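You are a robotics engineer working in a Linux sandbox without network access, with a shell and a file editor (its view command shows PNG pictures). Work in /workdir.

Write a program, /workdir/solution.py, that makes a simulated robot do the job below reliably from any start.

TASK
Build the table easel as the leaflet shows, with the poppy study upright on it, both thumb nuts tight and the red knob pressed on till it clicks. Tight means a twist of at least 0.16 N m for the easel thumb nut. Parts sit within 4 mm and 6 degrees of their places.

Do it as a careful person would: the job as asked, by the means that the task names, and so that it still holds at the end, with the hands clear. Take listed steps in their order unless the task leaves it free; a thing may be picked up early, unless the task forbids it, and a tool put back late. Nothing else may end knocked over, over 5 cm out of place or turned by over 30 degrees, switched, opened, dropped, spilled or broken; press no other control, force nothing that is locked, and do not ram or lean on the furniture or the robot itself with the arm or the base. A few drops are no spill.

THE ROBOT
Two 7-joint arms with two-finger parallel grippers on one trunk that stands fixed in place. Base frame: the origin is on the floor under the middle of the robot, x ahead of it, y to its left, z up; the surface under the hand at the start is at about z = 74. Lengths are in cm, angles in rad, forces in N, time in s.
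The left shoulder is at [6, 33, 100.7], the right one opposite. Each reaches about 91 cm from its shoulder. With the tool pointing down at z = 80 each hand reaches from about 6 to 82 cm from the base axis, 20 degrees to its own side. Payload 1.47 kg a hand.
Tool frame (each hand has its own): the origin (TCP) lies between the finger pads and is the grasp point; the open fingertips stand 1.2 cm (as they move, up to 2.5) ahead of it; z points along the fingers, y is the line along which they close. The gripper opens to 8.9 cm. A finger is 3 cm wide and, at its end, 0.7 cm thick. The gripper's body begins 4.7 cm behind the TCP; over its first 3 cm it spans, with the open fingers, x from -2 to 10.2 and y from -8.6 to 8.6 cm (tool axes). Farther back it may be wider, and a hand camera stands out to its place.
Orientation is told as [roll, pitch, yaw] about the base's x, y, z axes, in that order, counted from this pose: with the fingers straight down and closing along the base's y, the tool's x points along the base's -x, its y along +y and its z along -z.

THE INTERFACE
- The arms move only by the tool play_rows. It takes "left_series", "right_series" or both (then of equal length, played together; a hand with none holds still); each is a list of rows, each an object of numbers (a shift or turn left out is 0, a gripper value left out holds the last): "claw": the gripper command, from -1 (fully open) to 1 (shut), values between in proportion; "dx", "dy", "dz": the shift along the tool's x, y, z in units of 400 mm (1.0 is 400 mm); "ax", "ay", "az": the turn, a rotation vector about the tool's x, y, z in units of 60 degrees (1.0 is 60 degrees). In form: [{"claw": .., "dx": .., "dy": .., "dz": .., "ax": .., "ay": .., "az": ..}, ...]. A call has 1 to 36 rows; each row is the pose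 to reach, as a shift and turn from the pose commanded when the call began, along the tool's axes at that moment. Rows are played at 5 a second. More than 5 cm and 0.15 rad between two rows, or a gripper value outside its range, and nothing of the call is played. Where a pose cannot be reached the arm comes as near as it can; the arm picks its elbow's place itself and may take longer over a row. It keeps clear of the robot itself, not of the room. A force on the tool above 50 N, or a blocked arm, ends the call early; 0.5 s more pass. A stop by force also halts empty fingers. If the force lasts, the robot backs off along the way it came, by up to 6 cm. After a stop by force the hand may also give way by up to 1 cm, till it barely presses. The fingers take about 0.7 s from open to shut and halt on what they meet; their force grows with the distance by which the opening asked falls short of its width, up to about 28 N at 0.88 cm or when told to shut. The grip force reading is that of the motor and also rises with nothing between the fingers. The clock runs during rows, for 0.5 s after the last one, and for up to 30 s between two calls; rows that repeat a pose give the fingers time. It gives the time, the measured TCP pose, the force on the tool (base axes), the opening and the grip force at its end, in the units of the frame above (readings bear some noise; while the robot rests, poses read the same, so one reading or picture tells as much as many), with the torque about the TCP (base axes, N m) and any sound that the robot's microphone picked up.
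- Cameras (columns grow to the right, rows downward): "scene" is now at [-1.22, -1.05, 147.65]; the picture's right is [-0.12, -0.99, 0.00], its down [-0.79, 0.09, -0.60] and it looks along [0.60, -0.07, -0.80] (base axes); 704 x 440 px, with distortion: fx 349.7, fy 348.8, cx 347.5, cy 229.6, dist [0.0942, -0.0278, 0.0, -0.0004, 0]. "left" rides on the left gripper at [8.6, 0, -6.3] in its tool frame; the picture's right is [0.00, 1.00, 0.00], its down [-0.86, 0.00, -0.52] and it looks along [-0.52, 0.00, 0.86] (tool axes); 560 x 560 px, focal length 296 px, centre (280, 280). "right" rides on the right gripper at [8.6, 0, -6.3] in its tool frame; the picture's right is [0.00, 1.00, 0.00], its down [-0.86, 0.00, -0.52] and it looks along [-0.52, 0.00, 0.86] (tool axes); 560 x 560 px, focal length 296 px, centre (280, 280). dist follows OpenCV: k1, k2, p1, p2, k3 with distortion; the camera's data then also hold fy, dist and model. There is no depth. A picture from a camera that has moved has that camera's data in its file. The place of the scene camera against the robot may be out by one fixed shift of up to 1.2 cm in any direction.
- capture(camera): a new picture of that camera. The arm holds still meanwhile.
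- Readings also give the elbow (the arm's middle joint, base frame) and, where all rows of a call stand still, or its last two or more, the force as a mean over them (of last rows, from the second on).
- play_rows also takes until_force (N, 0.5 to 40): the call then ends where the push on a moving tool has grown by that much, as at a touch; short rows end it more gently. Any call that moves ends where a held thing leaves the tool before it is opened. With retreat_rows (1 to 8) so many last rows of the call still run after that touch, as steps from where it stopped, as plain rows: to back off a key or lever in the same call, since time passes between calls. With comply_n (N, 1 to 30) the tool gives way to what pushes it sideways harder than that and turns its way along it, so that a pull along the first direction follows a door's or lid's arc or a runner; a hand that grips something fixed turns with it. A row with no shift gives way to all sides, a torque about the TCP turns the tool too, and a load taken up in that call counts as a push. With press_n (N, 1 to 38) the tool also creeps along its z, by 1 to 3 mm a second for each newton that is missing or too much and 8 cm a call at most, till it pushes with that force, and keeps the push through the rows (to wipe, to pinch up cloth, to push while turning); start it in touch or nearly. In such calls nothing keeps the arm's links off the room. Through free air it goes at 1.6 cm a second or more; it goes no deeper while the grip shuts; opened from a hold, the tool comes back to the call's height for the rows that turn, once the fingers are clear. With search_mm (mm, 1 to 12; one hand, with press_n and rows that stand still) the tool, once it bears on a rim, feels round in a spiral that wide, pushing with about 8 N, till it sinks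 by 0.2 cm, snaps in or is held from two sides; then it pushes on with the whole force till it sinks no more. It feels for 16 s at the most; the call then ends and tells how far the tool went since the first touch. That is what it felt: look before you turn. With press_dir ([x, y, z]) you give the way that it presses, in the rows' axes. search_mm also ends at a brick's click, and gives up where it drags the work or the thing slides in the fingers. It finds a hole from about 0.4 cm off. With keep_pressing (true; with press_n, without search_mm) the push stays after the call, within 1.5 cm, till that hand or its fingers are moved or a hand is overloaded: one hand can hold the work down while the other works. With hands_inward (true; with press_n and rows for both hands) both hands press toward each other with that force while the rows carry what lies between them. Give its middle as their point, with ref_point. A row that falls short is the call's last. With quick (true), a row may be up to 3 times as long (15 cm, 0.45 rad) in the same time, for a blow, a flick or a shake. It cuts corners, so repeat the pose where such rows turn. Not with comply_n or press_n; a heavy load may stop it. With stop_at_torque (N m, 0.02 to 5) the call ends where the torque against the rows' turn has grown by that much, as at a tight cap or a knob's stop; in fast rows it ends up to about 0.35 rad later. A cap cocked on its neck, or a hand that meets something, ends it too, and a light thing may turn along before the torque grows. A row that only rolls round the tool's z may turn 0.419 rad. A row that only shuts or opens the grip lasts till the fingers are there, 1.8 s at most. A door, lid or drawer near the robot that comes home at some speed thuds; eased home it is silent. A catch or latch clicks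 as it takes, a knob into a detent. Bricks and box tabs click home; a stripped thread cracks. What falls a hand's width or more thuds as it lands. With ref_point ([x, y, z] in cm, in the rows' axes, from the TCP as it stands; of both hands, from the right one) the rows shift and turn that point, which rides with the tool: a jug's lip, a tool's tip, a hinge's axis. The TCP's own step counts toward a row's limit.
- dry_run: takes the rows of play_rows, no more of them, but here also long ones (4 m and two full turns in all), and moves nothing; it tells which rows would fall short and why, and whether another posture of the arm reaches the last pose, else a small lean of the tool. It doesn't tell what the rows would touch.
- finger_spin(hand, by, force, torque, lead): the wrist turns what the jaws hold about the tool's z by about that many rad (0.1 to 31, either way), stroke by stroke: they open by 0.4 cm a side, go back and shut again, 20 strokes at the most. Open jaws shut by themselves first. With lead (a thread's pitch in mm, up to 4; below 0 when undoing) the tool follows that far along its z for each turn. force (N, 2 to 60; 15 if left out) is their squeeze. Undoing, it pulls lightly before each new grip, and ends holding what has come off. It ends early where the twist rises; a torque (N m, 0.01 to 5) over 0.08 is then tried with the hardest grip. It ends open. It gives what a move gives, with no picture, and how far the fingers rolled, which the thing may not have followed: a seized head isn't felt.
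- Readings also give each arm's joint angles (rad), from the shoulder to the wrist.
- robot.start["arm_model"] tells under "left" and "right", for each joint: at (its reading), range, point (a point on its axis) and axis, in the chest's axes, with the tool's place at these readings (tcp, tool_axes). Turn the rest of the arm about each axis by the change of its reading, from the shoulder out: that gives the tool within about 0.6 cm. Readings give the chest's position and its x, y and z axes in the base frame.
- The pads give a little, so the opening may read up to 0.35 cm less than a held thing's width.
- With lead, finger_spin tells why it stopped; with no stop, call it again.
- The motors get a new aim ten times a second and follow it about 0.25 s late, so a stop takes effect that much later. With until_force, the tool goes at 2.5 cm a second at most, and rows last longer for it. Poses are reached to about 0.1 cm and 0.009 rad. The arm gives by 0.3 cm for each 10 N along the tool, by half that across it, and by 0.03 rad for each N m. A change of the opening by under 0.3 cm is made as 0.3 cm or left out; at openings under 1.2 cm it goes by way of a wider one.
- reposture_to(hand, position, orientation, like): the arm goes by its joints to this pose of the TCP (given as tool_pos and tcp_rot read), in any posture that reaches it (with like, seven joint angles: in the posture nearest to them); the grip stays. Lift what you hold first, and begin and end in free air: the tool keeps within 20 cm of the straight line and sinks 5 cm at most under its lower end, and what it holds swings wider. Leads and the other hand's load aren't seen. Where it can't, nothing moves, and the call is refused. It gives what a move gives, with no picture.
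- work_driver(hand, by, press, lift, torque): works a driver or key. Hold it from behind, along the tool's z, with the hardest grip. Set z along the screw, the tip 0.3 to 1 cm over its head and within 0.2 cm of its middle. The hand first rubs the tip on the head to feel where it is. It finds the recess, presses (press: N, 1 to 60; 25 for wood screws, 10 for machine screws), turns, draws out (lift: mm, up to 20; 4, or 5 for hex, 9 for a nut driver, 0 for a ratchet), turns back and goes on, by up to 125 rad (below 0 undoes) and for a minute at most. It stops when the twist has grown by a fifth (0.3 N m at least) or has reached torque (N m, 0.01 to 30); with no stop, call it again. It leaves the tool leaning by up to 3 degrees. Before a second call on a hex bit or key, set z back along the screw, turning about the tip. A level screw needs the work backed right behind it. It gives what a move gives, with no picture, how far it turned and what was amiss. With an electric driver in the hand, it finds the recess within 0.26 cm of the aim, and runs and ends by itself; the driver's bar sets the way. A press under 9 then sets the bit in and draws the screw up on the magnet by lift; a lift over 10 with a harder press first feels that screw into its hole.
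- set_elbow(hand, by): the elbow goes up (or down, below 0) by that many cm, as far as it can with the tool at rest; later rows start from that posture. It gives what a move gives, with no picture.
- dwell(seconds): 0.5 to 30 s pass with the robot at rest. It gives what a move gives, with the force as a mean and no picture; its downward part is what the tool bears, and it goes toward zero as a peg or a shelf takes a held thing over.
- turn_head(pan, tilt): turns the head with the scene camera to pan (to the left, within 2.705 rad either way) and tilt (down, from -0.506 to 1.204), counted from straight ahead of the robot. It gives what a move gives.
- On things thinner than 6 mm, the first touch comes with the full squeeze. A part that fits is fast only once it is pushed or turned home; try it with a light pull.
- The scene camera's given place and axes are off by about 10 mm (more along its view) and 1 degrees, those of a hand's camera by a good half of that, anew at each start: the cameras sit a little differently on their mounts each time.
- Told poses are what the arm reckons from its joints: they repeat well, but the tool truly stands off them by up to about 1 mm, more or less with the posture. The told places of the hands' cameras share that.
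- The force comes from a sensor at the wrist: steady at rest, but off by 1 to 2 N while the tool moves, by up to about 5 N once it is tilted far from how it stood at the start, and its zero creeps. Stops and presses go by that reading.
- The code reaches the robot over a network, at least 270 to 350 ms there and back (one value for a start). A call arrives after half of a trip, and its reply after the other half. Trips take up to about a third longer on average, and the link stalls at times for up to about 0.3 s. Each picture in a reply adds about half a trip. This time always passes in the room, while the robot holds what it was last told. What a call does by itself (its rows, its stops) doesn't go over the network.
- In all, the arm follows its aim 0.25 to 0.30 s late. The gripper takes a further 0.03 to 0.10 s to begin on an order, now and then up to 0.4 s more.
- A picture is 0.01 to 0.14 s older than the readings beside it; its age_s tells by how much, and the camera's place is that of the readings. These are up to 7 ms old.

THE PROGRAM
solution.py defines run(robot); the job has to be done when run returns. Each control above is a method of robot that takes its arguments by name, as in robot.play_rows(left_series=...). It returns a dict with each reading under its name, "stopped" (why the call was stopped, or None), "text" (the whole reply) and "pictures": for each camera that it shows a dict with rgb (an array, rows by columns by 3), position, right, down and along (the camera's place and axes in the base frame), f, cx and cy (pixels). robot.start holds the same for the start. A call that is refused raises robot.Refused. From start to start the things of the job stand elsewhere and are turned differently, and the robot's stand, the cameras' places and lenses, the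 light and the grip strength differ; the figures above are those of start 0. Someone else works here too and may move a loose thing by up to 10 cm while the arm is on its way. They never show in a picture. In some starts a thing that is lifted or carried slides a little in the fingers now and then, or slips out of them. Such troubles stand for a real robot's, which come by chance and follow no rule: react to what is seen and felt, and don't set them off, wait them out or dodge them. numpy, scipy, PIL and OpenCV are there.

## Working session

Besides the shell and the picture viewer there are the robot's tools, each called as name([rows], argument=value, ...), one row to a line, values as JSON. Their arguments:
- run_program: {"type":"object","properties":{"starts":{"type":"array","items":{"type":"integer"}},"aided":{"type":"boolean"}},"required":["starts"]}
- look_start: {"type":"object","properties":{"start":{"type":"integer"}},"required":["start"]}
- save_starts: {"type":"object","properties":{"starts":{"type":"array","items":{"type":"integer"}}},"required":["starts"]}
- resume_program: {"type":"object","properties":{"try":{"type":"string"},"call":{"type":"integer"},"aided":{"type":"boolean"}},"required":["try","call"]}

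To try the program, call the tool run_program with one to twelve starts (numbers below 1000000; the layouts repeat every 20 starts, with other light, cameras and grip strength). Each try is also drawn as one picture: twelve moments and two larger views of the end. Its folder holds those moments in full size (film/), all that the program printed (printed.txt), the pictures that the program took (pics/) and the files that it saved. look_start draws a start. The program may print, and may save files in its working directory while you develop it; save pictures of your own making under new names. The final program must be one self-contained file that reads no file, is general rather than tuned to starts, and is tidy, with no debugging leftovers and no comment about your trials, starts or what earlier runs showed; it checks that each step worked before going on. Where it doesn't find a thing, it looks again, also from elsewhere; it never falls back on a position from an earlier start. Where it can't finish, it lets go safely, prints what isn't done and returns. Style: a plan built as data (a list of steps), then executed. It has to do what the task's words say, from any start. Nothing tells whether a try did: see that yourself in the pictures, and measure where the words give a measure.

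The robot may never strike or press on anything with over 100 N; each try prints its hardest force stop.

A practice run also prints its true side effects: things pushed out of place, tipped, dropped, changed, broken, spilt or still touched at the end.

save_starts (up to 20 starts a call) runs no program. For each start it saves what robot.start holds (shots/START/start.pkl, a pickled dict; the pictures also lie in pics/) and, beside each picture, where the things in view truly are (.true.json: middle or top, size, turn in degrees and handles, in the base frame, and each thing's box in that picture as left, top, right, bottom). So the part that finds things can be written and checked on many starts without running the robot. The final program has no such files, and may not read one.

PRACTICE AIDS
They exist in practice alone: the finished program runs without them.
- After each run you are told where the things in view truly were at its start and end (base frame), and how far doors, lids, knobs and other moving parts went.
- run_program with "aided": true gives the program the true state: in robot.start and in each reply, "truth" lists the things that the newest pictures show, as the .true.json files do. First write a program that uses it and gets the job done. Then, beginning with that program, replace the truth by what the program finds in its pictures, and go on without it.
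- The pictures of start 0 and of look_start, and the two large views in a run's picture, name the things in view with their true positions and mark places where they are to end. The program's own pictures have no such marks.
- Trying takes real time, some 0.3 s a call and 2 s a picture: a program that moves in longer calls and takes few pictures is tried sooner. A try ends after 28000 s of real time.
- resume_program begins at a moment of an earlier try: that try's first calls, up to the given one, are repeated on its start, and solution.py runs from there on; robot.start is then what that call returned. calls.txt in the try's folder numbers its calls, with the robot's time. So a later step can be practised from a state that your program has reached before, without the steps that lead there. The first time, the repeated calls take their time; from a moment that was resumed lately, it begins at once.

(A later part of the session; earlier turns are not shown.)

```bash
cd /workdir; sed -i 's/.mark("beech", Y, (x, 0.25, z))/.mark("no white", Y, (x, 0.25, z))/' src/f_parts.py; cat > r14.py <<'EOF'
from rp import *
import rp
VERB[0]=0
for run in sys.argv[1:]:
    R=Replay(run); B=R.state('stock'); sc=B.scene; n=pickle.load(open(f'{R.d}/state_stock.pkl','rb'))['call']
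    out=[]
    rp.LOG=lambda *a: out.append(np.round(a[1:],2).tolist()) if a[0]=='faces' else None
    st=sc.every('study')[0]; sc.face(st,[R.view(k) for k in R.captures(0,n)])
    if os.path.exists(f'{R.d}/state_poppy_study.pkl'):
        B=R.state('poppy_study'); n=pickle.load(open(f'{R.d}/state_poppy_study.pkl','rb'))['call']
        sc.face(st,[R.view(k) for k in R.captures(n-1,n)])
    print(run,out,end='; ',flush=True)
EOF
python3 r14.py $(ls runs | grep -E "^02[25]_") & python3 r2.py 025_start81 022_start69 025_start78; wait
```

```text
022_start64 [[0.87, 0.13]]; 022_start65 [[0.98, 0.02], [0.83, 0.17]]; 022_start66 [[0.98, 0.02]]; 022_start67 [[0.98, 0.02], [0.92, 0.08]]; 022_start68 [[0.97, 0.03], [0.93, 0.07]]; 022_start69 [[0.41, 0.59]]; 022_start70 [[0.97, 0.03], [0.92, 0.08]]; 022_start71 [[0.96, 0.04], [0.92, 0.08]]; 022_start72 [[0.96, 0.04], [0.9, 0.1]]; 022_start73 [[0.98, 0.02], [0.9, 0.1]]; 022_start74 [[0.97, 0.03], [0.9, 0.1]]; 022_start75 [[0.84, 0.16], [0.9, 0.1]]; 025_start76 [[0.97, 0.03], [0.9, 0.1]]; 025_start77 [[0.97, 0.03], [0.93, 0.07]]; 025_start78 [[0.97, 0.03], [0.92, 0.08]]; 025_start79 [[0.98, 0.02], [0.9, 0.1]]; 025_start80 [[0.97, 0.03], [0.9, 0.1]]; 025_start81 [[0.07, 0.93], [0.58, 0.42]]; 025_start82 [[0.97, 0.03], [0.9, 0.1]]; 025_start83 [[0.96, 0.04]]; 025_start84 [[0.98, 0.02], [0.88, 0.12]]; 025_start85 [[0.98, 0.02], [0.92, 0.08]]; 025_start86 [[0.98, 0.02], [0.93, 0.07]]; 025_start87 [[0.98, 0.02], [0.9, 0.1]]; 025_start81 8 12 27 [('DIFF', 'stand', [0.05, 3.14]), ('DIFF', 'study', [0.02, 3.14]), ('wrong', 'study', array([96.16,  1.61]), array([-0., -1., -0.]))]
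022_start69 8 8 28 [('DIFF', 'stand', [0.02, 3.14]), ('DIFF', 'study', [0.03, 3.14]), ('wrong', 'study', array([0.15, 3.14]), array([-0.,  0.,  1.]))]
025_start78 8 7 16 []
```

```bash
cd /workdir; cat > e12.py <<'EOF'
from ed import *
between('f_parts.py','''    for x, z in itertools.product((-5.2''','''def brace_shape''','''    for look, spots in (("paper", itertools.product((-5.2, 5.2), (4.5, 12.6))),
                        ("poppy", ((-2, 10), (-1, 9), (2.5, 7)))):
        for x, z in spots:
            shape.mark(look, -Y, (x, -0.25, z)).mark("no " + look, Y, (-x, 0.25, z))
    return shape


''')
sub('d_vision.py','''    dark=''','''    paper=((-1.5, -0.3, -1.0), (1.5, 0.1, -0.055)),
    poppy=((-2.0, 0.3, -1.0), (1.0, 3.0, 1.0)),
    dark=''')
EOF
python3 e12.py; python3 r14.py $(ls runs | grep -E "^02[25]_") & python3 r2.py 025_start81 022_start69 025_start78; wait
```

```text
022_start64 [[0.98, 0.02]]; 022_start65 [[0.98, 0.02], [0.88, 0.12]]; 022_start66 [[0.98, 0.02]]; 022_start67 [[0.98, 0.02], [0.92, 0.08]]; 022_start68 [[0.98, 0.02], [0.93, 0.07]]; 022_start69 [[0.97, 0.03]]; 022_start70 [[0.98, 0.02], [0.92, 0.08]]; 022_start71 [[0.97, 0.03], [0.9, 0.1]]; 022_start72 [[0.97, 0.03], [0.9, 0.1]]; 022_start73 [[0.98, 0.02], [0.92, 0.08]]; 022_start74 [[0.98, 0.02], [0.92, 0.08]]; 022_start75 [[0.97, 0.03], [0.92, 0.08]]; 025_start76 [[0.97, 0.03], [0.9, 0.1]]; 025_start77 [[0.98, 0.02], [0.93, 0.07]]; 025_start78 [[0.98, 0.02], [0.92, 0.08]]; 025_start79 [[0.98, 0.02], [0.92, 0.08]]; 025_start80 [[0.97, 0.03], [0.92, 0.08]]; 025_start81 [[0.06, 0.94], [0.1, 0.9]]; 025_start82 [[0.98, 0.02], [0.92, 0.08]]; 025_start83 [[0.96, 0.04]]; 025_start84 [[0.98, 0.02], [0.9, 0.1]]; 025_start85 [[0.98, 0.02], [0.9, 0.1]]; 025_start86 [[0.98, 0.02], [0.93, 0.07]]; 025_start87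 [[0.98, 0.02], [0.92, 0.08]]; 025_start81 8 8 20 [('DIFF', 'stand', [0.05, 3.14]), ('DIFF', 'study', [0.02, 3.14]), ('wrong', 'study', array([0.11, 3.14]), array([ 0., -0.,  1.]))]
022_start69 8 6 20 []
025_start78 8 7 21 []
```

```bash
cd /workdir; ls; wc -l src/*.py; cat fake.py; cat fk.sh
```

```text
all.py
ba0.py
cal006.pkl
cal12L.npy
cal12left.npy
cal12right.npy
crop.py
d1.py
d2.py
d3.py
d4.py
d5.py
dd.py
dev.py
devrun.py
e1.py
e10.py
e11.py
e12.py
e2.py
e3.py
e9.py
ed.py
fake.py
fdrop.py
fk.sh
geo.py
ih.py
k1.py
kin0.py
lg.sh
lib0.py
logger.py
mk.py
montage.py
mx.py
p1.py
pics
q1.py
q2.py
r1.py
r10.py
r11.py
r12.py
r13.py
r14.py
r2.py
r3.py
r4.py
r5.py
r6.py
r7.py
r8.py
r9.py
rp.py
runs
sh.py
shots
sl.sh
solution.py
src
src_016
src_019
src_020
src_022
src_023
src_025
st.py
start0
t0.py
t1.py
t2.py
t3.py
t4.py
t5.py
t6.py
t7.py
t8.py
v
w1.py
w10.py
w2.py
w3.py
w4.py
w5.py
w6.py
w7.py
w8.py
w9.py
x1.py
x2.py
x3.py
x4.py
x5.py
x6.py
x_corner.py
x_ho.py
x_stress.py
y1.py
y2.py
y3.py
y4.py
y5.py
y6.py
z1.py
z2.py
z3.py
z4.py
z5.py
zm.py
   194 src/a_math.py
   140 src/b_shapes.py
    30 src/c_hand.py
   287 src/d_vision.py
   236 src/e_arm.py
   321 src/f_parts.py
   462 src/g_scene.py
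   266 src/h_motion.py
   338 src/i_handle.py
   652 src/j_build.py
  2926 total
"""plans whole jobs against a kinematic stand-in for the robot, without pictures"""
from dev import *
import traceback
VERB=[0]; T0=[0.]
def LOG(*a):
    if VERB[0]>1 or VERB[0] and a[0] in('grasp','clearing','relay','regrip','making room','hand over','base track','rehearsed','drag','seating','viewpoints','viewpoint failed:','====',"retire","TROUBLE"): print('   ',round(T0[0]),*[np.round(x,2).tolist() if isinstance(x,(float,np.ndarray,np.floating)) else x for x in a])
def SHOW(*a): return ''
exec(compile(source(),'all.py','exec')); open('all.py','w').write(source())
class Fake:
    class Refused(Exception): pass
    def __init__(s,start):
        s.start=start; s.state={k:v for k,v in start.items() if k not in('pictures','text')}; s.state['stopped']=None; s.state['text']=''; s.state['heard']='snap'; s.t=0; s.L={k:Linkage(start,k) for k in('left','right')}; s.short=0; s.hits=[]; s.risk=s.carry=0
    def put(s,side,T,q):
        s.state[side+'_tool_pos']=T[:3,3].copy(); s.state[side+'_tcp_rot']=Rotation.from_matrix(T[:3,:3]@DOWN).as_euler('xyz'); s.state[side+'_joint angles']=q; T0[0]=s.t; return dict(s.state)
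    def hit(s,side,q,what):
        arm=s.b.arms[side=='right']; o=s.b.other(arm); things=[t for t in s.b.scene.things if t.guess and t is not arm.load and not(t.carrier is not None and t.carrier is arm.load)]
        tools=s.L[side].forward(q)[0]
        for name,B in [(t.kind.name,t.shape.hull.at(t.T)) for t in things]+[('room',s.b.scene.room()),('other',o.boxes())]:
            g=min(arm.hand().gaps(tools,B).min(),s.L[side].gaps(q,B).min())
            if g<0.0: s.hits.append((what,name,round(float(g),2))); LOG('====','HIT',side,name,np.minimum(arm.hand().gaps(tools,B),s.L[side].gaps(q,B)).round(1))
    def reposture_to(s,hand,position,orientation,like):
        s.hit(hand,np.linspace(s.state[hand+'_joint angles'],like,30),'swing')
        arm=s.b.arms[hand=='right']
        if arm.load: s.risk+=s.b.exposure(arm,np.linspace(arm.joints,like,10)).mean()*(1.1+seconds(np.array(like),arm.joints)); s.carry+=1.1+seconds(np.array(like),arm.joints)
        s.t+=1.1+seconds(np.array(like),np.array(s.state[hand+'_joint angles']))
        return s.put(hand,pose(position,Rotation.from_euler('xyz',orientation).as_matrix()@DOWN),np.array(like))
    def play_rows(s,until_force=None,**k):
        side='left' if 'left_series' in k else 'right'; arm=s.b.arms[side=='right']; q=arm.joints[None]; rows=k[side+'_series']; s.t+=1+.2*len(rows)
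        for r in rows:
            T=arm.aim@from_twist(np.array([r[c] for c in('dx','dy','dz','ax','ay','az')])*np.repeat([40,PI/3],3)); q,ok=s.L[side].follow(q,T[None])
            if not ok[0]: s.short+=1; print('      row falls short',side,T[:3,3].round(1),q.round(2)); break
        if 'claw' in r: s.state[side+'_opening']=max(4.45*(1-r['claw']),s.width if r['claw']>.99 else 0)
        return s.put(side,T,q[0])
    def finger_spin(s,hand,**k): s.t+=150; return {**s.state,'stopped':'torque asked for','fingers rolled':37}
class FB(Builder):
    def look(s,*arms): s.robot.t+=.4*len(arms); return []
    def still_there(s,*a): return True
    def examine(s,*a): return True
    def check_base(s): return []
    def screw_down(s,step,stance): s.watch(step,step.gates[-1],stance); s.line_up(step,step.gates[-1],stance); s.robot.t+=150
    def grasp(s,thing,stance): s.robot.width=stance.grip.width; return super().grasp(thing,stance)
def job(n):
    r=Fake(load(n)); b=r.b=FB(r); b.robot=r; sc=b.scene; sc.measure=lambda views,things,*a,**k:[[] for t in things]; sc.confirms=lambda *a:True
    M,th,sc.bare,sc.top,sc.near_edge=pickle.load(open(f'v/scene{n}.pkl','rb'))
    for t,(name,T) in zip(sc.things,th): assert t.kind.name==name; t.set(T)
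    sc.base.guess=Guess(sc.base.T); sc.base.offset=SAME
    t0=time.time(); events=[]
    sh=b.take_up
    def take_up(thing,*a): events.append(thing.kind.name); return sh(thing,*a)
    b.take_up=take_up; mr=b.make_room; b.make_room=lambda:(events.append('['),mr(),events.append(']')); ho=b.hand_over; b.hand_over=lambda *a:(events.append('HAND'),ho(*a))[1]
    dr=b.drag
    def drag(track): events.append('DRAG'); return dr(track)
    b.drag=drag
    try:
        for step in PLAN: LOG('====',step.name); b.do(step)
        res='ok'
    except (Trouble,Impasse) as e:
        res=f'{step.name}: {e}'
        if VERB[0]: traceback.print_exc(limit=-3)
    print(n,res,'| site',np.round(b.site,2) if b.site is not None else None,'t',round(r.t),'cpu',round(time.time()-t0),'short',r.short,'risk %.0f/%.0f'%(r.risk,r.carry),r.hits,events,flush=True)
    return b
def plot(b,label=''):
    S=5; im=np.full((100*S,130*S,3),255,np.uint8); P=lambda c:np.int32(np.c_[(55-c[:,1])*S,(105-c[:,0])*S])
    ii,jj=np.nonzero(b.scene.bare); pts=P(np.c_[Chart.ORIGIN[0]+ii*.3,Chart.ORIGIN[1]+jj*.3]); ok=((pts>=0)&(pts<(130*S-2,100*S-2))).all(1)
    for d in((0,0),(0,1),(1,0),(1,1)): im[pts[ok,1]+d[0],pts[ok,0]+d[1]]=225
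    for t in b.scene.known():
        for c in t.shape.hull.at(t.T).corners(): cv2.polylines(im,[cv2.convexHull(P(c))],True,(0,0,200) if t.carrier else (150,60,0),1,cv2.LINE_AA)
        if not t.carrier: cv2.putText(im,t.kind.name[:4],tuple(P(t.T[None,:3,3])[0]+(4,-4)),0,.35,(0,0,0),1)
    for a in b.arms:
        for c in a.boxes().corners(): cv2.polylines(im,[cv2.convexHull(P(c))],True,(0,170,0),1,cv2.LINE_AA)
    cv2.putText(im,label,(5,15),0,.5,(0,0,0),1); return im
if __name__=='__main__':
    a=sys.argv[1:]; VERB[0]=a.count('-v'); a=[int(x) for x in a if x!='-v']
    for n in a or [n for n in range(20) if os.path.exists(f'v/scene{n}.pkl')]: b=job(n); cv2.imwrite(f'v/fk{n}.png',plot(b,str(n)))
#!/bin/bash
# fake-plan layouts on both cores
cd /workdir; printf "%s\n" "$@" | xargs -P2 -I{} sh -c 'python3 fake.py {} 2>&1 | tail -3 | cut -c1-300' | sort -n
```

```bash
cd /workdir; cat src/j_build.py
```

```text
# ---------------------------------------------------------------------------- the plan

@dataclass(eq=False)
class Step:
    """One step of the leaflet.

    seat: the part's pose on the base. approach: where it comes from, in the base's axes.
    gates: the holes or posts that it meets on the way, each as a list of (point on the part,
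    name of an earlier step, point on that step's part). finish: the Builder method that brings it
    home through the last gate. way: its direction of travel, in its own axes. beyond: how far past
    its seat it is pushed to make sure that it bears; below 0 it is let go that much short of it.
    peek: a place beside the first gate from which the part hides nothing. otherwise: another way
    to the same end.
    """
    name: str
    kind: str
    seat: np.ndarray = None
    approach: tuple = ()
    gates: tuple = ()
    finish: str = "push_home"
    way: tuple = (0, 0, -1)
    beyond: float = 0.4
    peek: tuple = ()
    otherwise: "Step" = None


FOOT = 0.8           # height of the feet of everything that stands in the base
THREAD_PITCH = 1.0   # mm
NUT_TORQUE = 0.22    # N m, with a margin over the 0.16 that counts as tight
NUT_TRAVEL = 28      # rad; a nut that stops sooner than that is not yet down
HOPELESS = 50        # the cost of a step that no hand can do
O = (0, 0, 0)
SIDES = (("right", 7.5), ("left", -7.5))


def pin_step(side, x, face, otherwise=None):
    """A pin that goes into an upright from the front (face -1) or from the back (face 1)."""
    return Step(f"{side} pin", "pin", shift(x, 2, FOOT + 5.6) @ HALF_TURN[face > 0],
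                (0, 6.4 * face, 0), [[((0, 2.6, 0), f"{side} upright", (0, 0.8 * face, 5.63))]],
                way=(0, 1, 0), beyond=0, otherwise=otherwise)


PLAN = [
    Step("base", "base"),
    *(Step(f"{side} upright", "upright", shift(x, 2, FOOT), (0, 0, 5.2),
           [[(O, "base", (x, 2, 2.8))]]) for side, x in SIDES),
    *(Step(f"{side} brace", "brace", shift(x, 4.825, FOOT), (0, 1.8, 5),
           [[((0, 0.225, 0), "base", (x, 5.05, 2.8))]]) for side, x in SIDES),
    *(pin_step(side, x, -1, pin_step(side, x, 1)) for side, x in SIDES),
    Step("ledge", "ledge", shift(0, 1.05, FOOT + 6), (0, 0, 16),
         [[((x, 0.95, 0), f"{side} upright", (0, 0, 17.3)) for side, x in SIDES]],
         beyond=-1.5, peek=(0, -3.5, 3.6)),
    Step("mast", "mast", shift(0, 2, FOOT), (0, 0, 10.7),
         [[(O, "ledge", (0, 0.95, 1.4))], [(O, "base", (0, 2, 2.8))]]),
    Step("cross rail", "rail", shift(0, 2, FOOT + 17.3), (0, 0, 9.3),
         [[(O, "mast", (0, 0, 23.6))],
          [((x, 0, 0), f"{side} upright", (0, 0, 19.7)) for side, x in SIDES]], peek=(0, -3, 2)),
    *(Step(f"{side} washer", "washer", shift(x, 2, FOOT + 18.5), (0, 0, 4),
           [[(O, f"{side} upright", (0, 0, 19.7))]], beyond=-0.45) for side, x in SIDES),
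    *(Step(f"{side} thumb nut", "nut", shift(x, 2, FOOT + 18.8), (0, 0, 4),
           [[(O, f"{side} upright", (0, 0, 19.7))]], "screw_down") for side, x in SIDES),
    Step("poppy study", "study", shift(0, -0.62, FOOT + 7.42) @ turn(X, -0.08), (0, -2, 4),
         [[(O, "ledge", (0, -1.65, 2.2))]]),
    Step("top clamp", "clamp", shift(0, 1.5, FOOT + 20.5), (0, 0, 6.2),
         [[((0, 0.5, 0.6), "mast", (0, 0, 23.6))]]),
    Step("red knob", "knob", shift(0, 2, FOOT + 23.6), (0, 0, 3.6),
         [[(O, "mast", (0, 0, 24.4))]], "click_on"),
    Step("water pot", "pot", shift(-7, -5, FOOT), (0, -1, 5), [[(O, "base", (-7, -5, 2.8))]]),
    Step("brush beaker", "beaker", shift(7, -5, FOOT), (0, -1, 5), [[(O, "base", (7, -5, 2.8))]]),
]


# ---------------------------------------------------------------------------- building

class Thrust:
    """A held part on its way through a gate. Depths count from the gate's mouth."""
    STANDOFF = -0.45
    INSIDE = 0.35

    def __init__(self, arm, at_gate, way):
        self.arm, self.at_gate, self.way = arm, at_gate, way

    def depth(self, tool=None):
        return ((self.arm.tool if tool is None else tool) - self.at_gate)[:3, 3] @ self.way

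    def past(self, depth):
        return self.depth() > depth or self.arm.clicked

    def at(self, depth, line):
        """The tool's pose at a depth, on the line through another pose."""
        return pose((depth - self.depth(line)) * self.way) @ line

    def push(self, depth, force, step=0.1, line=None):
        """Goes on to a depth, on its own line or another, unless the push grows by force."""
        line = self.arm.aim if line is None else line
        self.arm.move(self.at(self.depth(), line), self.at(depth, line), step=step, until_force=force)
        LOG("pushed", round(self.depth(), 2), "of", round(depth, 2))
        return self.depth()

    def probe(self, depth, enough, force, radii, line, step=0.1):
        """Backs off and pushes again, on lines round the given one, till it gets deep enough."""
        side = unit(np.cross(self.way, (1, 2, 3)))
        for radius in radii:
            for angle in np.linspace(0, 2 * PI, int(45 * radius) + 1, endpoint=False):
                if self.past(enough):
                    return
                self.arm.move(self.at(self.depth() - 0.3, self.arm.aim))
                self.push(depth, force, step, pose(radius * moved(turn(self.way, angle), side)) @ line)

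    def enter(self, rubbing):
        """Gets the part in. If the rim stops it, it rubs or hops round till it finds the hole."""
        if 0.1 < self.push(0.6, 3, line=self.at_gate) < 0.5:
            self.push(0.7, 4)
        if not rubbing:
            self.probe(0.6, self.INSIDE, 3, (0.12, 0.24), self.at_gate)
        elif not self.past(self.INSIDE):
            self.arm.press(self.way, 8, search_mm=3)
            LOG("felt", self.arm.tool[:3, 3] - self.at_gate[:3, 3])
        return self.past(self.INSIDE)

    def slide(self, depth, enough, force, step=0.1):
        """Pushes on to a depth. A part that binds too soon is pushed harder if the table backs
        that, and then eased this way and that."""
        if not self.past(depth - 0.05):
            self.push(depth, force, step)
        if not self.past(enough):
            self.push(depth, force * (1 + abs(self.way[2])), step)
        self.probe(depth, enough, force, [0.08], self.arm.aim, step)
        return self.past(enough - 0.3)


class Builder(Handler):
    """Carries out the steps of the plan."""
    WORK_ROOM = Boxes.of(((-16, -20, 0), (16, 14, 9)))

    def __init__(self, robot):
        super().__init__(robot, Scene())
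        self.built = {}
        self.site = None
        self.unchecked = None    # the step and part last let go, and whether it was felt to be home
        self.scene.base.seat = SAME

    # ---- the base is turned side-on to the robot, so that one hand has each of its faces

    def base_tracks(self, goals):
        """Ways for the base to the goals, as rows of (x, y, yaw), each with a cost."""
        T = self.scene.base.T
        start, share = np.r_[T[:2, 3], yaw_of(T)], np.linspace(0, 1, 9)[1:, None]
        for goal in goals:
            for dx, dy, turned in [(None, None, 0.5), (0, 5, 0), (0, -5, 0)] + list(
                    itertools.product((-8, -4), (-4, 0, 4), (0, 0.3))):
                via = (start + goal) / 2 if dx is None else start + (dx, dy, turned * (goal - start)[2])
                length = np.linalg.norm((via - start)[:2]) + np.linalg.norm((goal - via)[:2])
                yield (0.05 * length + 0.3 * (dx is not None),
                       np.vstack([start + share * (via - start), via + share * (goal - via)]))

    def best_tracks(self, goals):
        """For each goal the way that disturbs the fewest parts and no fixture, and its cost."""
        scene, base = self.scene, self.scene.base
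        costs, tracks = map(np.array, zip(*self.base_tracks(goals)))
        swept = base.shape.hull.at(flat(*tracks.reshape(-1, 3).T))
        for thing in scene.known([base] + scene.riders()):
            boxes = thing.shape.body.at(thing.T)
            now = base.shape.hull.at(base.T).clearance(boxes)[0]
            gaps = swept.clearance(boxes, 2).reshape(len(tracks), -1)
            costs += (gaps.min(1) < min(1.0, now - 0.2)) * (3 if thing in scene.movable() else 100)
        overhang = scene.near_edge - (swept.middle - swept.extent())[:, 0].reshape(len(tracks), -1)
        costs += 100 * (overhang[:, -1] > -0.5)
        best = costs.reshape(len(goals), -1).argmin(1) + np.arange(len(goals)) * len(costs) // len(goals)
        return tracks[best], costs[best]

    def stages(self, base):
        """The steps that remain, each with what is then in the way if the base has this pose:
        the fixtures and the easel so far."""
        scene, easel = self.scene, self.scene.base.shape.hull.at(base)
        gone = scene.movable() + [scene.base]
        for step in PLAN[1:]:
            gone = gone + scene.every(step.kind)
            if step.name not in self.built:
                yield step, scene.boxes(gone) + easel
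            easel += KINDS[step.kind].shape.hull.at(base @ step.seat)

    def rehearse(self, site):
        """How awkward the remaining steps would be with the base at a site, or a little beyond."""
        base = shift(1.2) @ flat(*site)
        costs = [self.easiest(step, base, boxes)[0] for step, boxes in self.stages(base)]
        LOG("rehearsed", site, round(sum(costs), 1), np.round(costs, 1))
        return sum(costs)

    def make_room(self):
        """Moves the parts that would be much harder to take up once the easel stands beside them."""
        stages = [(step.kind, boxes) for step, boxes in self.stages(self.scene.base.T)]
        for thing in self.scene.movable():
            kind, parts = thing.kind, thing.T @ np.array(thing.kind.turns)
            if thing.shape.hull.at(thing.T).touch(self.work_room):
                now, then = (min((s.cost for s in self.stances(self.wishes(kind), parts, thing.exit, boxes)),
                                 default=HOPELESS) for boxes in (stages[0][1], dict(stages)[kind.name]))
                if then > now + 2.5:
                    LOG("making room", kind.name, now, then)
                    self.shift_thing(thing, self.work_room)

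    def choose_site(self):
        """A place for the base at which the hands can do every step."""
        sites = np.array(list(itertools.product(np.arange(44, 60, 2.5), np.arange(-16, 9, 3.0),
                                                (-0.3, -0.15, 0, 0.15, 0.3))))
        costs = self.best_tracks(sites)[1]
        promise, tried = costs + (((sites - (51, -6, 0)) / (6, 7, 0.25)) ** 2).sum(1), []
        while promise.min() < 100 and len(tried) < (4 if min(tried, default=[99])[0] < HOPELESS else 14):
            k = promise.argmin()
            tried.append((costs[k] + self.rehearse(sites[k]), k))
            promise += 4 * np.exp(-(((sites - sites[k]) / (3, 3.5, 0.18)) ** 2).sum(1))
        if not tried:
            raise Trouble("there is no room to turn the base")
        return sites[min(tried)[1]]

    def drag(self, track):
        """Drags the base along as much of the track as one grip allows."""
        base, options = self.scene.base, []
        obstacles = self.scene.room() + self.scene.boxes([base] + self.scene.riders())
        for stance in self.picks(base, self.wishes(base.kind)):
            linkage, tools = stance.arm.linkage, track @ stance.grip.T
            hand = hand_boxes(stance.grip.width + 2 * stance.grip.play)
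            gaps = hand.gaps(tools, obstacles)
            q, count = linkage.follow(stance.q[None], stance.T[None])[0], 0
            for tool, room in zip(tools, gaps):
                q, reached = linkage.follow(q, tool[None], 5)
                if (not reached[0] or room < 0.4 or linkage.strain(q)[0][0] > 2
                        or linkage.links(q).touch(obstacles, 1.5)):
                    break
                count += 1
            options.append((stance.cost - 5 * count / len(track), count, stance))
        _, count, stance = min([o for o in options if o[1]] or [(0, 0, None)], key=lambda o: o[0])
        if not count:
            raise Trouble("no hand can get at the base")
        arm = stance.arm
        swept = hand_boxes(WIDE_OPEN).at(track[:count] @ stance.grip.T)
        if self.other(arm).boxes().touch(swept.grown(12)):
            self.retire(self.other(arm), swept.grown(6))
        if self.grasp(base, stance):
            LOG("drag", count, "of", len(track))
            try:
                lifted = [pose(0.12 * Z) @ T @ inv(base.local) for T in track[:count]]
                arm.play(arm.path(pose(0.12 * Z) @ arm.aim, *lifted, step=1.8)
                         + [pose(-0.12 * Z) @ lifted[-1]])
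            finally:
                T = arm.tool @ inv(stance.grip.T)
                base.set(flat(*T[:2, 3], yaw_of(T)))
                self.let_go(arm)
            arm.move(pose(base.LIFT / 2) @ arm.aim)
            self.spread(arm)
            if not self.scene.confirms(self.look(arm), base):
                self.relocate(base, base.T[:3, 3])

    def base_serves(self, step):
        """Whether the base is at its site, or near enough to it for a step."""
        scene, off = self.scene, np.array(gap(self.scene.base.T, flat(*self.site)))
        return (off < (1.2, 0.08)).all() or (
            (off < (3, 0.2)).all() and step.seat is not None
            and self.easiest(step, scene.base.T, scene.boxes(scene.loose()))[0] < HOPELESS)

    def place_base(self, step):
        """Brings the base to its site, or back there if it has strayed."""
        base = self.scene.base
        if self.site is None:
            self.site = self.choose_site()
            self.work_room = self.WORK_ROOM.at(flat(*self.site))
        for _ in range(7):
            if self.base_serves(step):
                return
            for arm in self.arms:
                self.empty_hand(arm)
            tracks, costs = self.best_tracks([self.site])
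            LOG("base track", costs[0], tracks[0][[7, 15]])
            if costs[0] > 100:
                self.site = None
                raise Trouble("the base's way is blocked")
            self.clear(base.shape.hull.grown(0.75).at(flat(*tracks[0].T)))
            self.drag(flat(*tracks[0].T))
        raise Trouble("the base could not be turned")

    # ---- fetching a part

    def seatings(self, step, wishes, base, things):
        """Stances for putting a part in its place. An arm that reaches round to the other arm's
        side of the easel leaves that little room to watch from."""
        seat = base @ step.seat @ pose(min(step.beyond, 0) * np.array(step.way))
        found = self.stances(wishes, [seat @ T for T in KINDS[step.kind].turns],
                             base[:3, :3] @ step.approach, things)
        for s in found:
            wrist = moved(s.T, -22 * Z) - seat[:3, 3]
            s.cost += 0.15 * max(-wrist[1] * np.sign(s.arm.linkage.shoulder[1]), 0)
        return sorted(found, key=lambda stance: stance.cost)

    def easiest(self, step, base, things):
< truncated lines 295-354 >
...The pose in which the part just meets a gate: square to the base, or to two posts."""
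        hosts = [self.built[name].T for _, name, _ in gate]
        own = np.array([point for point, _, _ in gate], float)
        theirs = np.array([moved(T, point) for T, (_, _, point) in zip(hosts, gate)])
        axes = (self.scene.base.T @ step.seat)[:3, :3]
        if len(gate) > 1:
            up = unit(np.mean(hosts, 0)[:3, 2])
            back = unit(np.cross(up, theirs[0] - theirs[1]))
            axes = np.column_stack([np.cross(back, up), back, up])
        return pose(theirs.mean(0) - axes @ own.mean(0), axes)

    def hosts(self, gate):
        return list({self.built[name]: None for name in [n for _, n, _ in gate] + ["base"]})

    def blindness(self, tools, subjects, points, way):
        """How far, in cm, cameras on hands at these poses leave the part's place against its
        hosts in doubt, across its way. Subjects are (shape, pose), the part first."""
        fixed = Boxes.join(shape.core.at(T) for shape, T in subjects) + self.scene.boxes(
            [arm.load for arm in self.arms if arm.load], "core")
        hands = Boxes.join(hand_boxes(opening).at(tool)[:-3] for tool, opening in tools)
        total = np.tile(np.eye(3) / 0.3 ** 2, (len(points), 1, 1))
        for tool, _ in tools:
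            camera = tool @ CAMERA
            eye, known = camera[:3, 3], np.tile(np.eye(3), (2, len(points), 1, 1))
            for k, (shape, T) in enumerate(subjects):
                edge, tangents = shape.outline(moved(inv(T), eye), 0.03)
                edge, tangents = moved(T, edge), tangents @ T[:3, :3].T
                local = moved(inv(camera), edge)
                keep = (abs(local[:, :2]).max(1) < 0.85 * local[:, 2]) & ~(fixed + hands).hide(edge, eye)
                pull = unit(np.cross(tangents, edge - eye)) * 500 / np.linalg.norm(local, axis=1)[:, None]
                near = keep / (1 + (np.linalg.norm(edge - points[:, None], axis=2) / 3.5) ** 2)
                known[min(k, 1)] += np.einsum("pn,ni,nj->pij", near, pull, pull)
            depth = 0.012 * (points - eye)
            total += np.linalg.inv(np.linalg.inv(known).sum(0) + depth[:, None] * depth[..., None])
        across = np.eye(3) - 0.9 * np.outer(way, way)
        return np.sqrt(np.einsum("ij,pji->p", across, np.linalg.inv(total)).max())

    def watch(self, step, gate, stance):
        """Brings the free hand's camera to where it best sees the part meet the gate."""
        arm, watcher = stance.arm, self.other(stance.arm)
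        meeting = self.gate_pose(step, gate)
        way = meeting[:3, :3] @ step.way
        part = pose(Thrust.STANDOFF * way) @ meeting
        holder = part @ arm.load.kind.turns[stance.tag] @ inv(arm.load.local)
        points = moved(meeting, [point for point, _, _ in gate])
        subjects = [(arm.load.shape, part)] + [(host.shape, host.T) for host in self.hosts(gate)]
        taken = stance.sweep() + arm.boxes() + arm.load.shape.hull.at(part)
        spread = np.ptp(points, axis=0).max()

        def flaw(tool):
            return 40 * self.blindness([(holder, arm.opening), (tool, WIDE_OPEN)], subjects, points, way)

        if not self.take_viewpoint(watcher, points.mean(0), taken, flaw,
                                   reach=(14 + spread / 4, 24 + spread / 4)):
            self.retire(watcher, taken)

    def sight(self, step, gate, stance, earlier=()):
        """Measures the part against a gate. Gives the thrust that takes it through, how far it is
        off that line in cm and rad, and the sightings of the gate's hosts."""
        arm, own = stance.arm, [point for point, _, _ in gate]
        seen = self.check_load(arm, *self.hosts(gate), earlier=earlier)
        meeting = self.gate_pose(step, gate)
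        part = arm.load.T @ inv(arm.load.kind.turns[stance.tag])
        thrust = Thrust(arm, meeting @ inv(part) @ arm.tool, meeting[:3, :3] @ step.way)
        aside = np.linalg.norm(np.cross(moved(inv(meeting) @ part, own) - own, step.way), axis=1)
        LOG("line up", (moved(inv(meeting) @ part, own) - own).round(3).tolist(), to_twist(inv(meeting) @ part)[3:])
        return thrust, np.array([aside.max(), gap(meeting, part)[1]]), seen

    def line_up(self, step, gate, stance):
        """Brings the part to just before a gate and gives its thrust through that."""
        arm, earlier = stance.arm, []
        if step.peek and gate is step.gates[0]:
            part = arm.load.T @ inv(arm.load.kind.turns[stance.tag])
            goal = self.gate_pose(step, gate) @ pose(step.peek) @ inv(part) @ arm.tool
            arm.move(pose(max(goal[2, 3] - arm.aim[2, 3], 0) * Z) @ arm.aim, goal, step=2)
        for attempt in range(7):
            thrust, off, seen = self.sight(step, gate, stance, earlier)
            earlier = earlier or seen
            if ((off < np.array((0.11, 0.025)) * (1 + 0.19 * attempt)).all()
                    and abs(thrust.depth() - thrust.STANDOFF) < 0.3):
                return thrust
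            if thrust.depth() > thrust.STANDOFF + 0.2:
                thrust.push(thrust.STANDOFF, 8, 0.5)
            thrust.push(thrust.STANDOFF, 6, 0.5, thrust.at_gate)
        raise Trouble(f"the {step.kind} cannot be lined up")

    # ---- bringing it home by feel

    def enter(self, step, gate, stance):
        """Gets the part into a gate and gives its thrust. Rubbing suits the firm base; the other
        parts stand loose and would be dragged along by it. A level push that misses the hole only
        shoves the easel along, so it is checked by sight."""
        for attempt in range(3):
            self.watch(step, gate, stance)
            thrust = self.line_up(step, gate, stance)
            inside = thrust.enter(step.way[2] != 0 and (gate[0][1] == "base") != (attempt == 1))
            if inside and not step.way[2]:
                thrust.push(1.0, 4)
                thrust = self.sight(step, gate, stance)[0]
                inside = thrust.past(0.55)
            if inside:
                return thrust
            thrust.push(thrust.STANDOFF, 10, 0.3)
        raise Trouble(f"the {step.kind} does not go in")

    def push_home(self, step, stance):
        """Slides the part through its last gate to its seat."""
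        point, name, host_point = step.gates[-1][0]
        travel = moved(step.seat, point) - moved(self.built[name].seat, host_point)
        home = travel @ step.seat[:3, :3] @ step.way + min(step.beyond, 0)
        thrust = self.enter(step, step.gates[-1], stance)
        if not ((home < thrust.depth() + 0.9 or thrust.slide(home - 0.5, home - 0.7, 5, 0.35))
                and thrust.slide(home + max(step.beyond, 0), home - 0.25, 4)):
            raise Trouble(f"the {step.kind} is stuck on its way")
        LOG("left", home - thrust.depth())
        return True

    def screw_down(self, step, stance):
        """Sets the nut on its stud and turns it; tells whether it got tight."""
        arm = stance.arm
        self.watch(step, step.gates[-1], stance)
        thrust = self.line_up(step, step.gates[-1], stance)
        if thrust.push(0.8, 3, line=thrust.at_gate) > 0.68:
            raise Trouble("the nut does not meet its stud")
        swept = arm.hand().at([arm.tool @ turn(Z, k * PI / 8) for k in range(16)])
        if self.other(arm).boxes().touch(swept, 3):
            self.retire(self.other(arm), swept)
        turned = 0
        for _ in range(6):
            if not arm.command("finger_spin", hand=arm.side, by=31, lead=THREAD_PITCH,
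                               torque=NUT_TORQUE):
                turned = np.inf    # no longer known
                continue
            arm.aim, reason = arm.tool, arm.reply["stopped"] or ""
            turned += arm.reply.get("fingers rolled") or 0
            LOG("SPIN", arm.tool[:3, 3], arm.reply.get("fingers rolled"), arm.reply.get("strokes"), arm.reply.get("heard"))
            if "torque asked for" in reason and turned > NUT_TRAVEL:
                return True
            if "nothing" in reason:
                break
        return False

    def click_on(self, step, stance):
        """Presses the knob on, harder each time, till it is heard to click."""
        thrust = self.enter(step, step.gates[-1], stance)
        for force in (20, 30):
            if not stance.arm.clicked:
                thrust.push(2.2, force, 0.15)
                LOG("CLICK", stance.arm.tool[:3, 3], stance.arm.force, stance.arm.reply.get("heard"))
        if not stance.arm.clicked:
            raise Trouble("the knob does not click")
        return True

    def put_in(self, step):
        """Fetches the step's part, brings it to its seat and lets go."""
        if step.otherwise:
            step = self.easiest(step, self.scene.base.T, self.scene.boxes(self.scene.loose()))[1]
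        stance = self.fetch(step)
        arm, thing = stance.arm, stance.arm.load
        LOG("seating", arm.side, round(stance.cost, 2), step.approach)
        self.travel(arm, stance.hover, stance.q, stance.sweep())
        arm.engaged = True
        try:
            for gate in step.gates[:-1]:
                self.enter(step, gate, stance).slide(1.2, 0.9, 4)
            finished = getattr(self, step.finish)(step, stance)
        except Trouble as trouble:
            LOG("TROUBLE in put_in", trouble)
            way = (self.scene.base.T @ step.seat)[:3, :3] @ step.way
            Thrust(arm, stance.hover, way).push(0, 15, 0.5)
            if self.still_holds(arm):
                raise
            finished = step.finish == "push_home"
        thing.set(step.seat, self.scene.base, step.seat)
        self.unchecked = step, thing, finished
        self.let_go(arm)
        self.spread(arm)

    def approve(self):
        """Counts the part that was last let go as built in, if it is seen to be. If not, it counts
        as loose: where it was seen or, if it was not seen, in an unknown place."""
        step, thing, finished = self.unchecked
        share, home = self.examine(step, thing)
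        self.unchecked = None
        if home and finished:
            thing.seat, self.built[step.name] = step.seat, thing
            return
        if home and step.finish == "screw_down":
            raise Impasse("the nut does not get tight")
        if share < 0.52:
            thing.guess, thing.carrier = None, None
        else:
            way = (self.scene.base.T @ step.seat)[:3, :3] @ step.way
            thing.set(thing.T, level=False)
            thing.exit = way * min(self.scene.base.T[:3, :3] @ step.approach @ way, -6)
        raise Trouble(f"the {step.kind} is not in its place")

    # ---- checking, and starting afresh

    def still_holds(self, arm):
        arm.play([arm.aim] * 3, 0)
        return arm.holds()

    def inspect(self, arm, thing):
        """A picture of a built-in part from a good place, if the arm can get to one."""
        base, middle = self.scene.base, moved(thing.T, thing.kind.middle)
        subjects = [(thing.shape, thing.T), (base.shape, base.T)]

        def flaw(tool):
            sight = unit((tool @ CAMERA)[:3, 3] - middle) @ thing.T[:3, :3]
            facing = max([sight @ normal for _, _, normal in thing.shape.marks], default=1)
            return (40 * self.blindness([(tool, WIDE_OPEN)], subjects, middle[None], 0 * Z)
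                    + 10 * (facing < 0.4))

        there = self.take_viewpoint(arm, middle, self.other(arm).boxes(), flaw)
        return self.look(arm) if there else []

    def check_base(self):
        """Finds the base anew unless both cameras' pictures agree with it; gives pictures."""
        base, views = self.scene.base, self.look(*self.arms)
        if not in_view(self.scene.sightings(base, views)) or self.scene.confirms(views, base):
            return views
        self.relocate(base, base.T[:3, 3])
        return self.look(*self.arms)

    def examine(self, step, thing):
        """Looks at a part that was let go at its seat. Gives the share of its edges that show, and
        whether it sits there. One that shows only faintly is taken to."""
        scene, views, helpers = self.scene, self.check_base(), list(self.arms)
        while True:
            seen = scene.measure(views, [thing, scene.base])[0]
            facing = scene.face(thing, views)
            share, home = support(seen), thing.kind.like(thing.local, step.seat, 0.3, 0.12)
            LOG("seated", step.name, to_twist(inv(step.seat) @ thing.local), "share", share, facing, home)
            if share > 0.75 and home and facing or not helpers:
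                break
            thing.guess.T = thing.guess.nominal
            views += self.inspect(helpers.pop(), thing)
        if share < 0.65:
            thing.guess.T, home = thing.guess.nominal, share > 0.52
        return share, home

    def recover(self, thorough):
        """Backs both hands off and finds out where things are after a mishap."""
        scene, near = self.scene, self.scene.base.T[:3, 3]
        for arm in self.arms:
            if arm.load and not self.still_holds(arm):
                near = arm.load.T[:3, 3]
                arm.load.guess, arm.load.carrier, arm.load = None, None, None
            arm.engaged = False
            self.withdraw(arm, 1.5)
            self.spread(arm)
        self.check_base()
        for thing in scene.things:
            if not thing.guess:
                self.relocate(thing, near)
        if thorough:
            scene.review(self.survey(), [])

    def do(self, step):
        """Carries out a step, starting it afresh after a mishap."""
        reasons = []
        while len(reasons) < 9:
            try:
                if reasons:
                    self.recover(thorough=reasons[-1] in reasons[:-1] or "astray" in reasons[-1])
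                if step.seat is None:
                    self.place_base(step)
                    self.make_room()
                    self.built[step.name] = self.scene.base
                    return
                if not self.unchecked:
                    self.place_base(step)
                    self.put_in(step)
                return self.approve()
            except Trouble as trouble:
                LOG("TROUBLE", trouble)
                reasons.append(str(trouble))
        raise Impasse(reasons[-1])

    def stand_down(self):
        """Sets down what the hands still hold and takes them clear of the work."""
        for action, arm in itertools.product((self.empty_hand, self.retire), self.arms):
            arm.engaged = False
            with contextlib.suppress(Trouble):
                action(arm)


def run(robot):
    builder = Builder(robot)
    try:
        builder.take_stock()
        for step in PLAN:
            builder.do(step)
    except (Trouble, Impasse) as reason:
        print(f"Stopped: {reason}.")
    builder.stand_down()
    undone = [step.name for step in PLAN if step.name not in builder.built]
    print(f"Not done: {', '.join(undone)}." if undone else "The easel is built.")
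```

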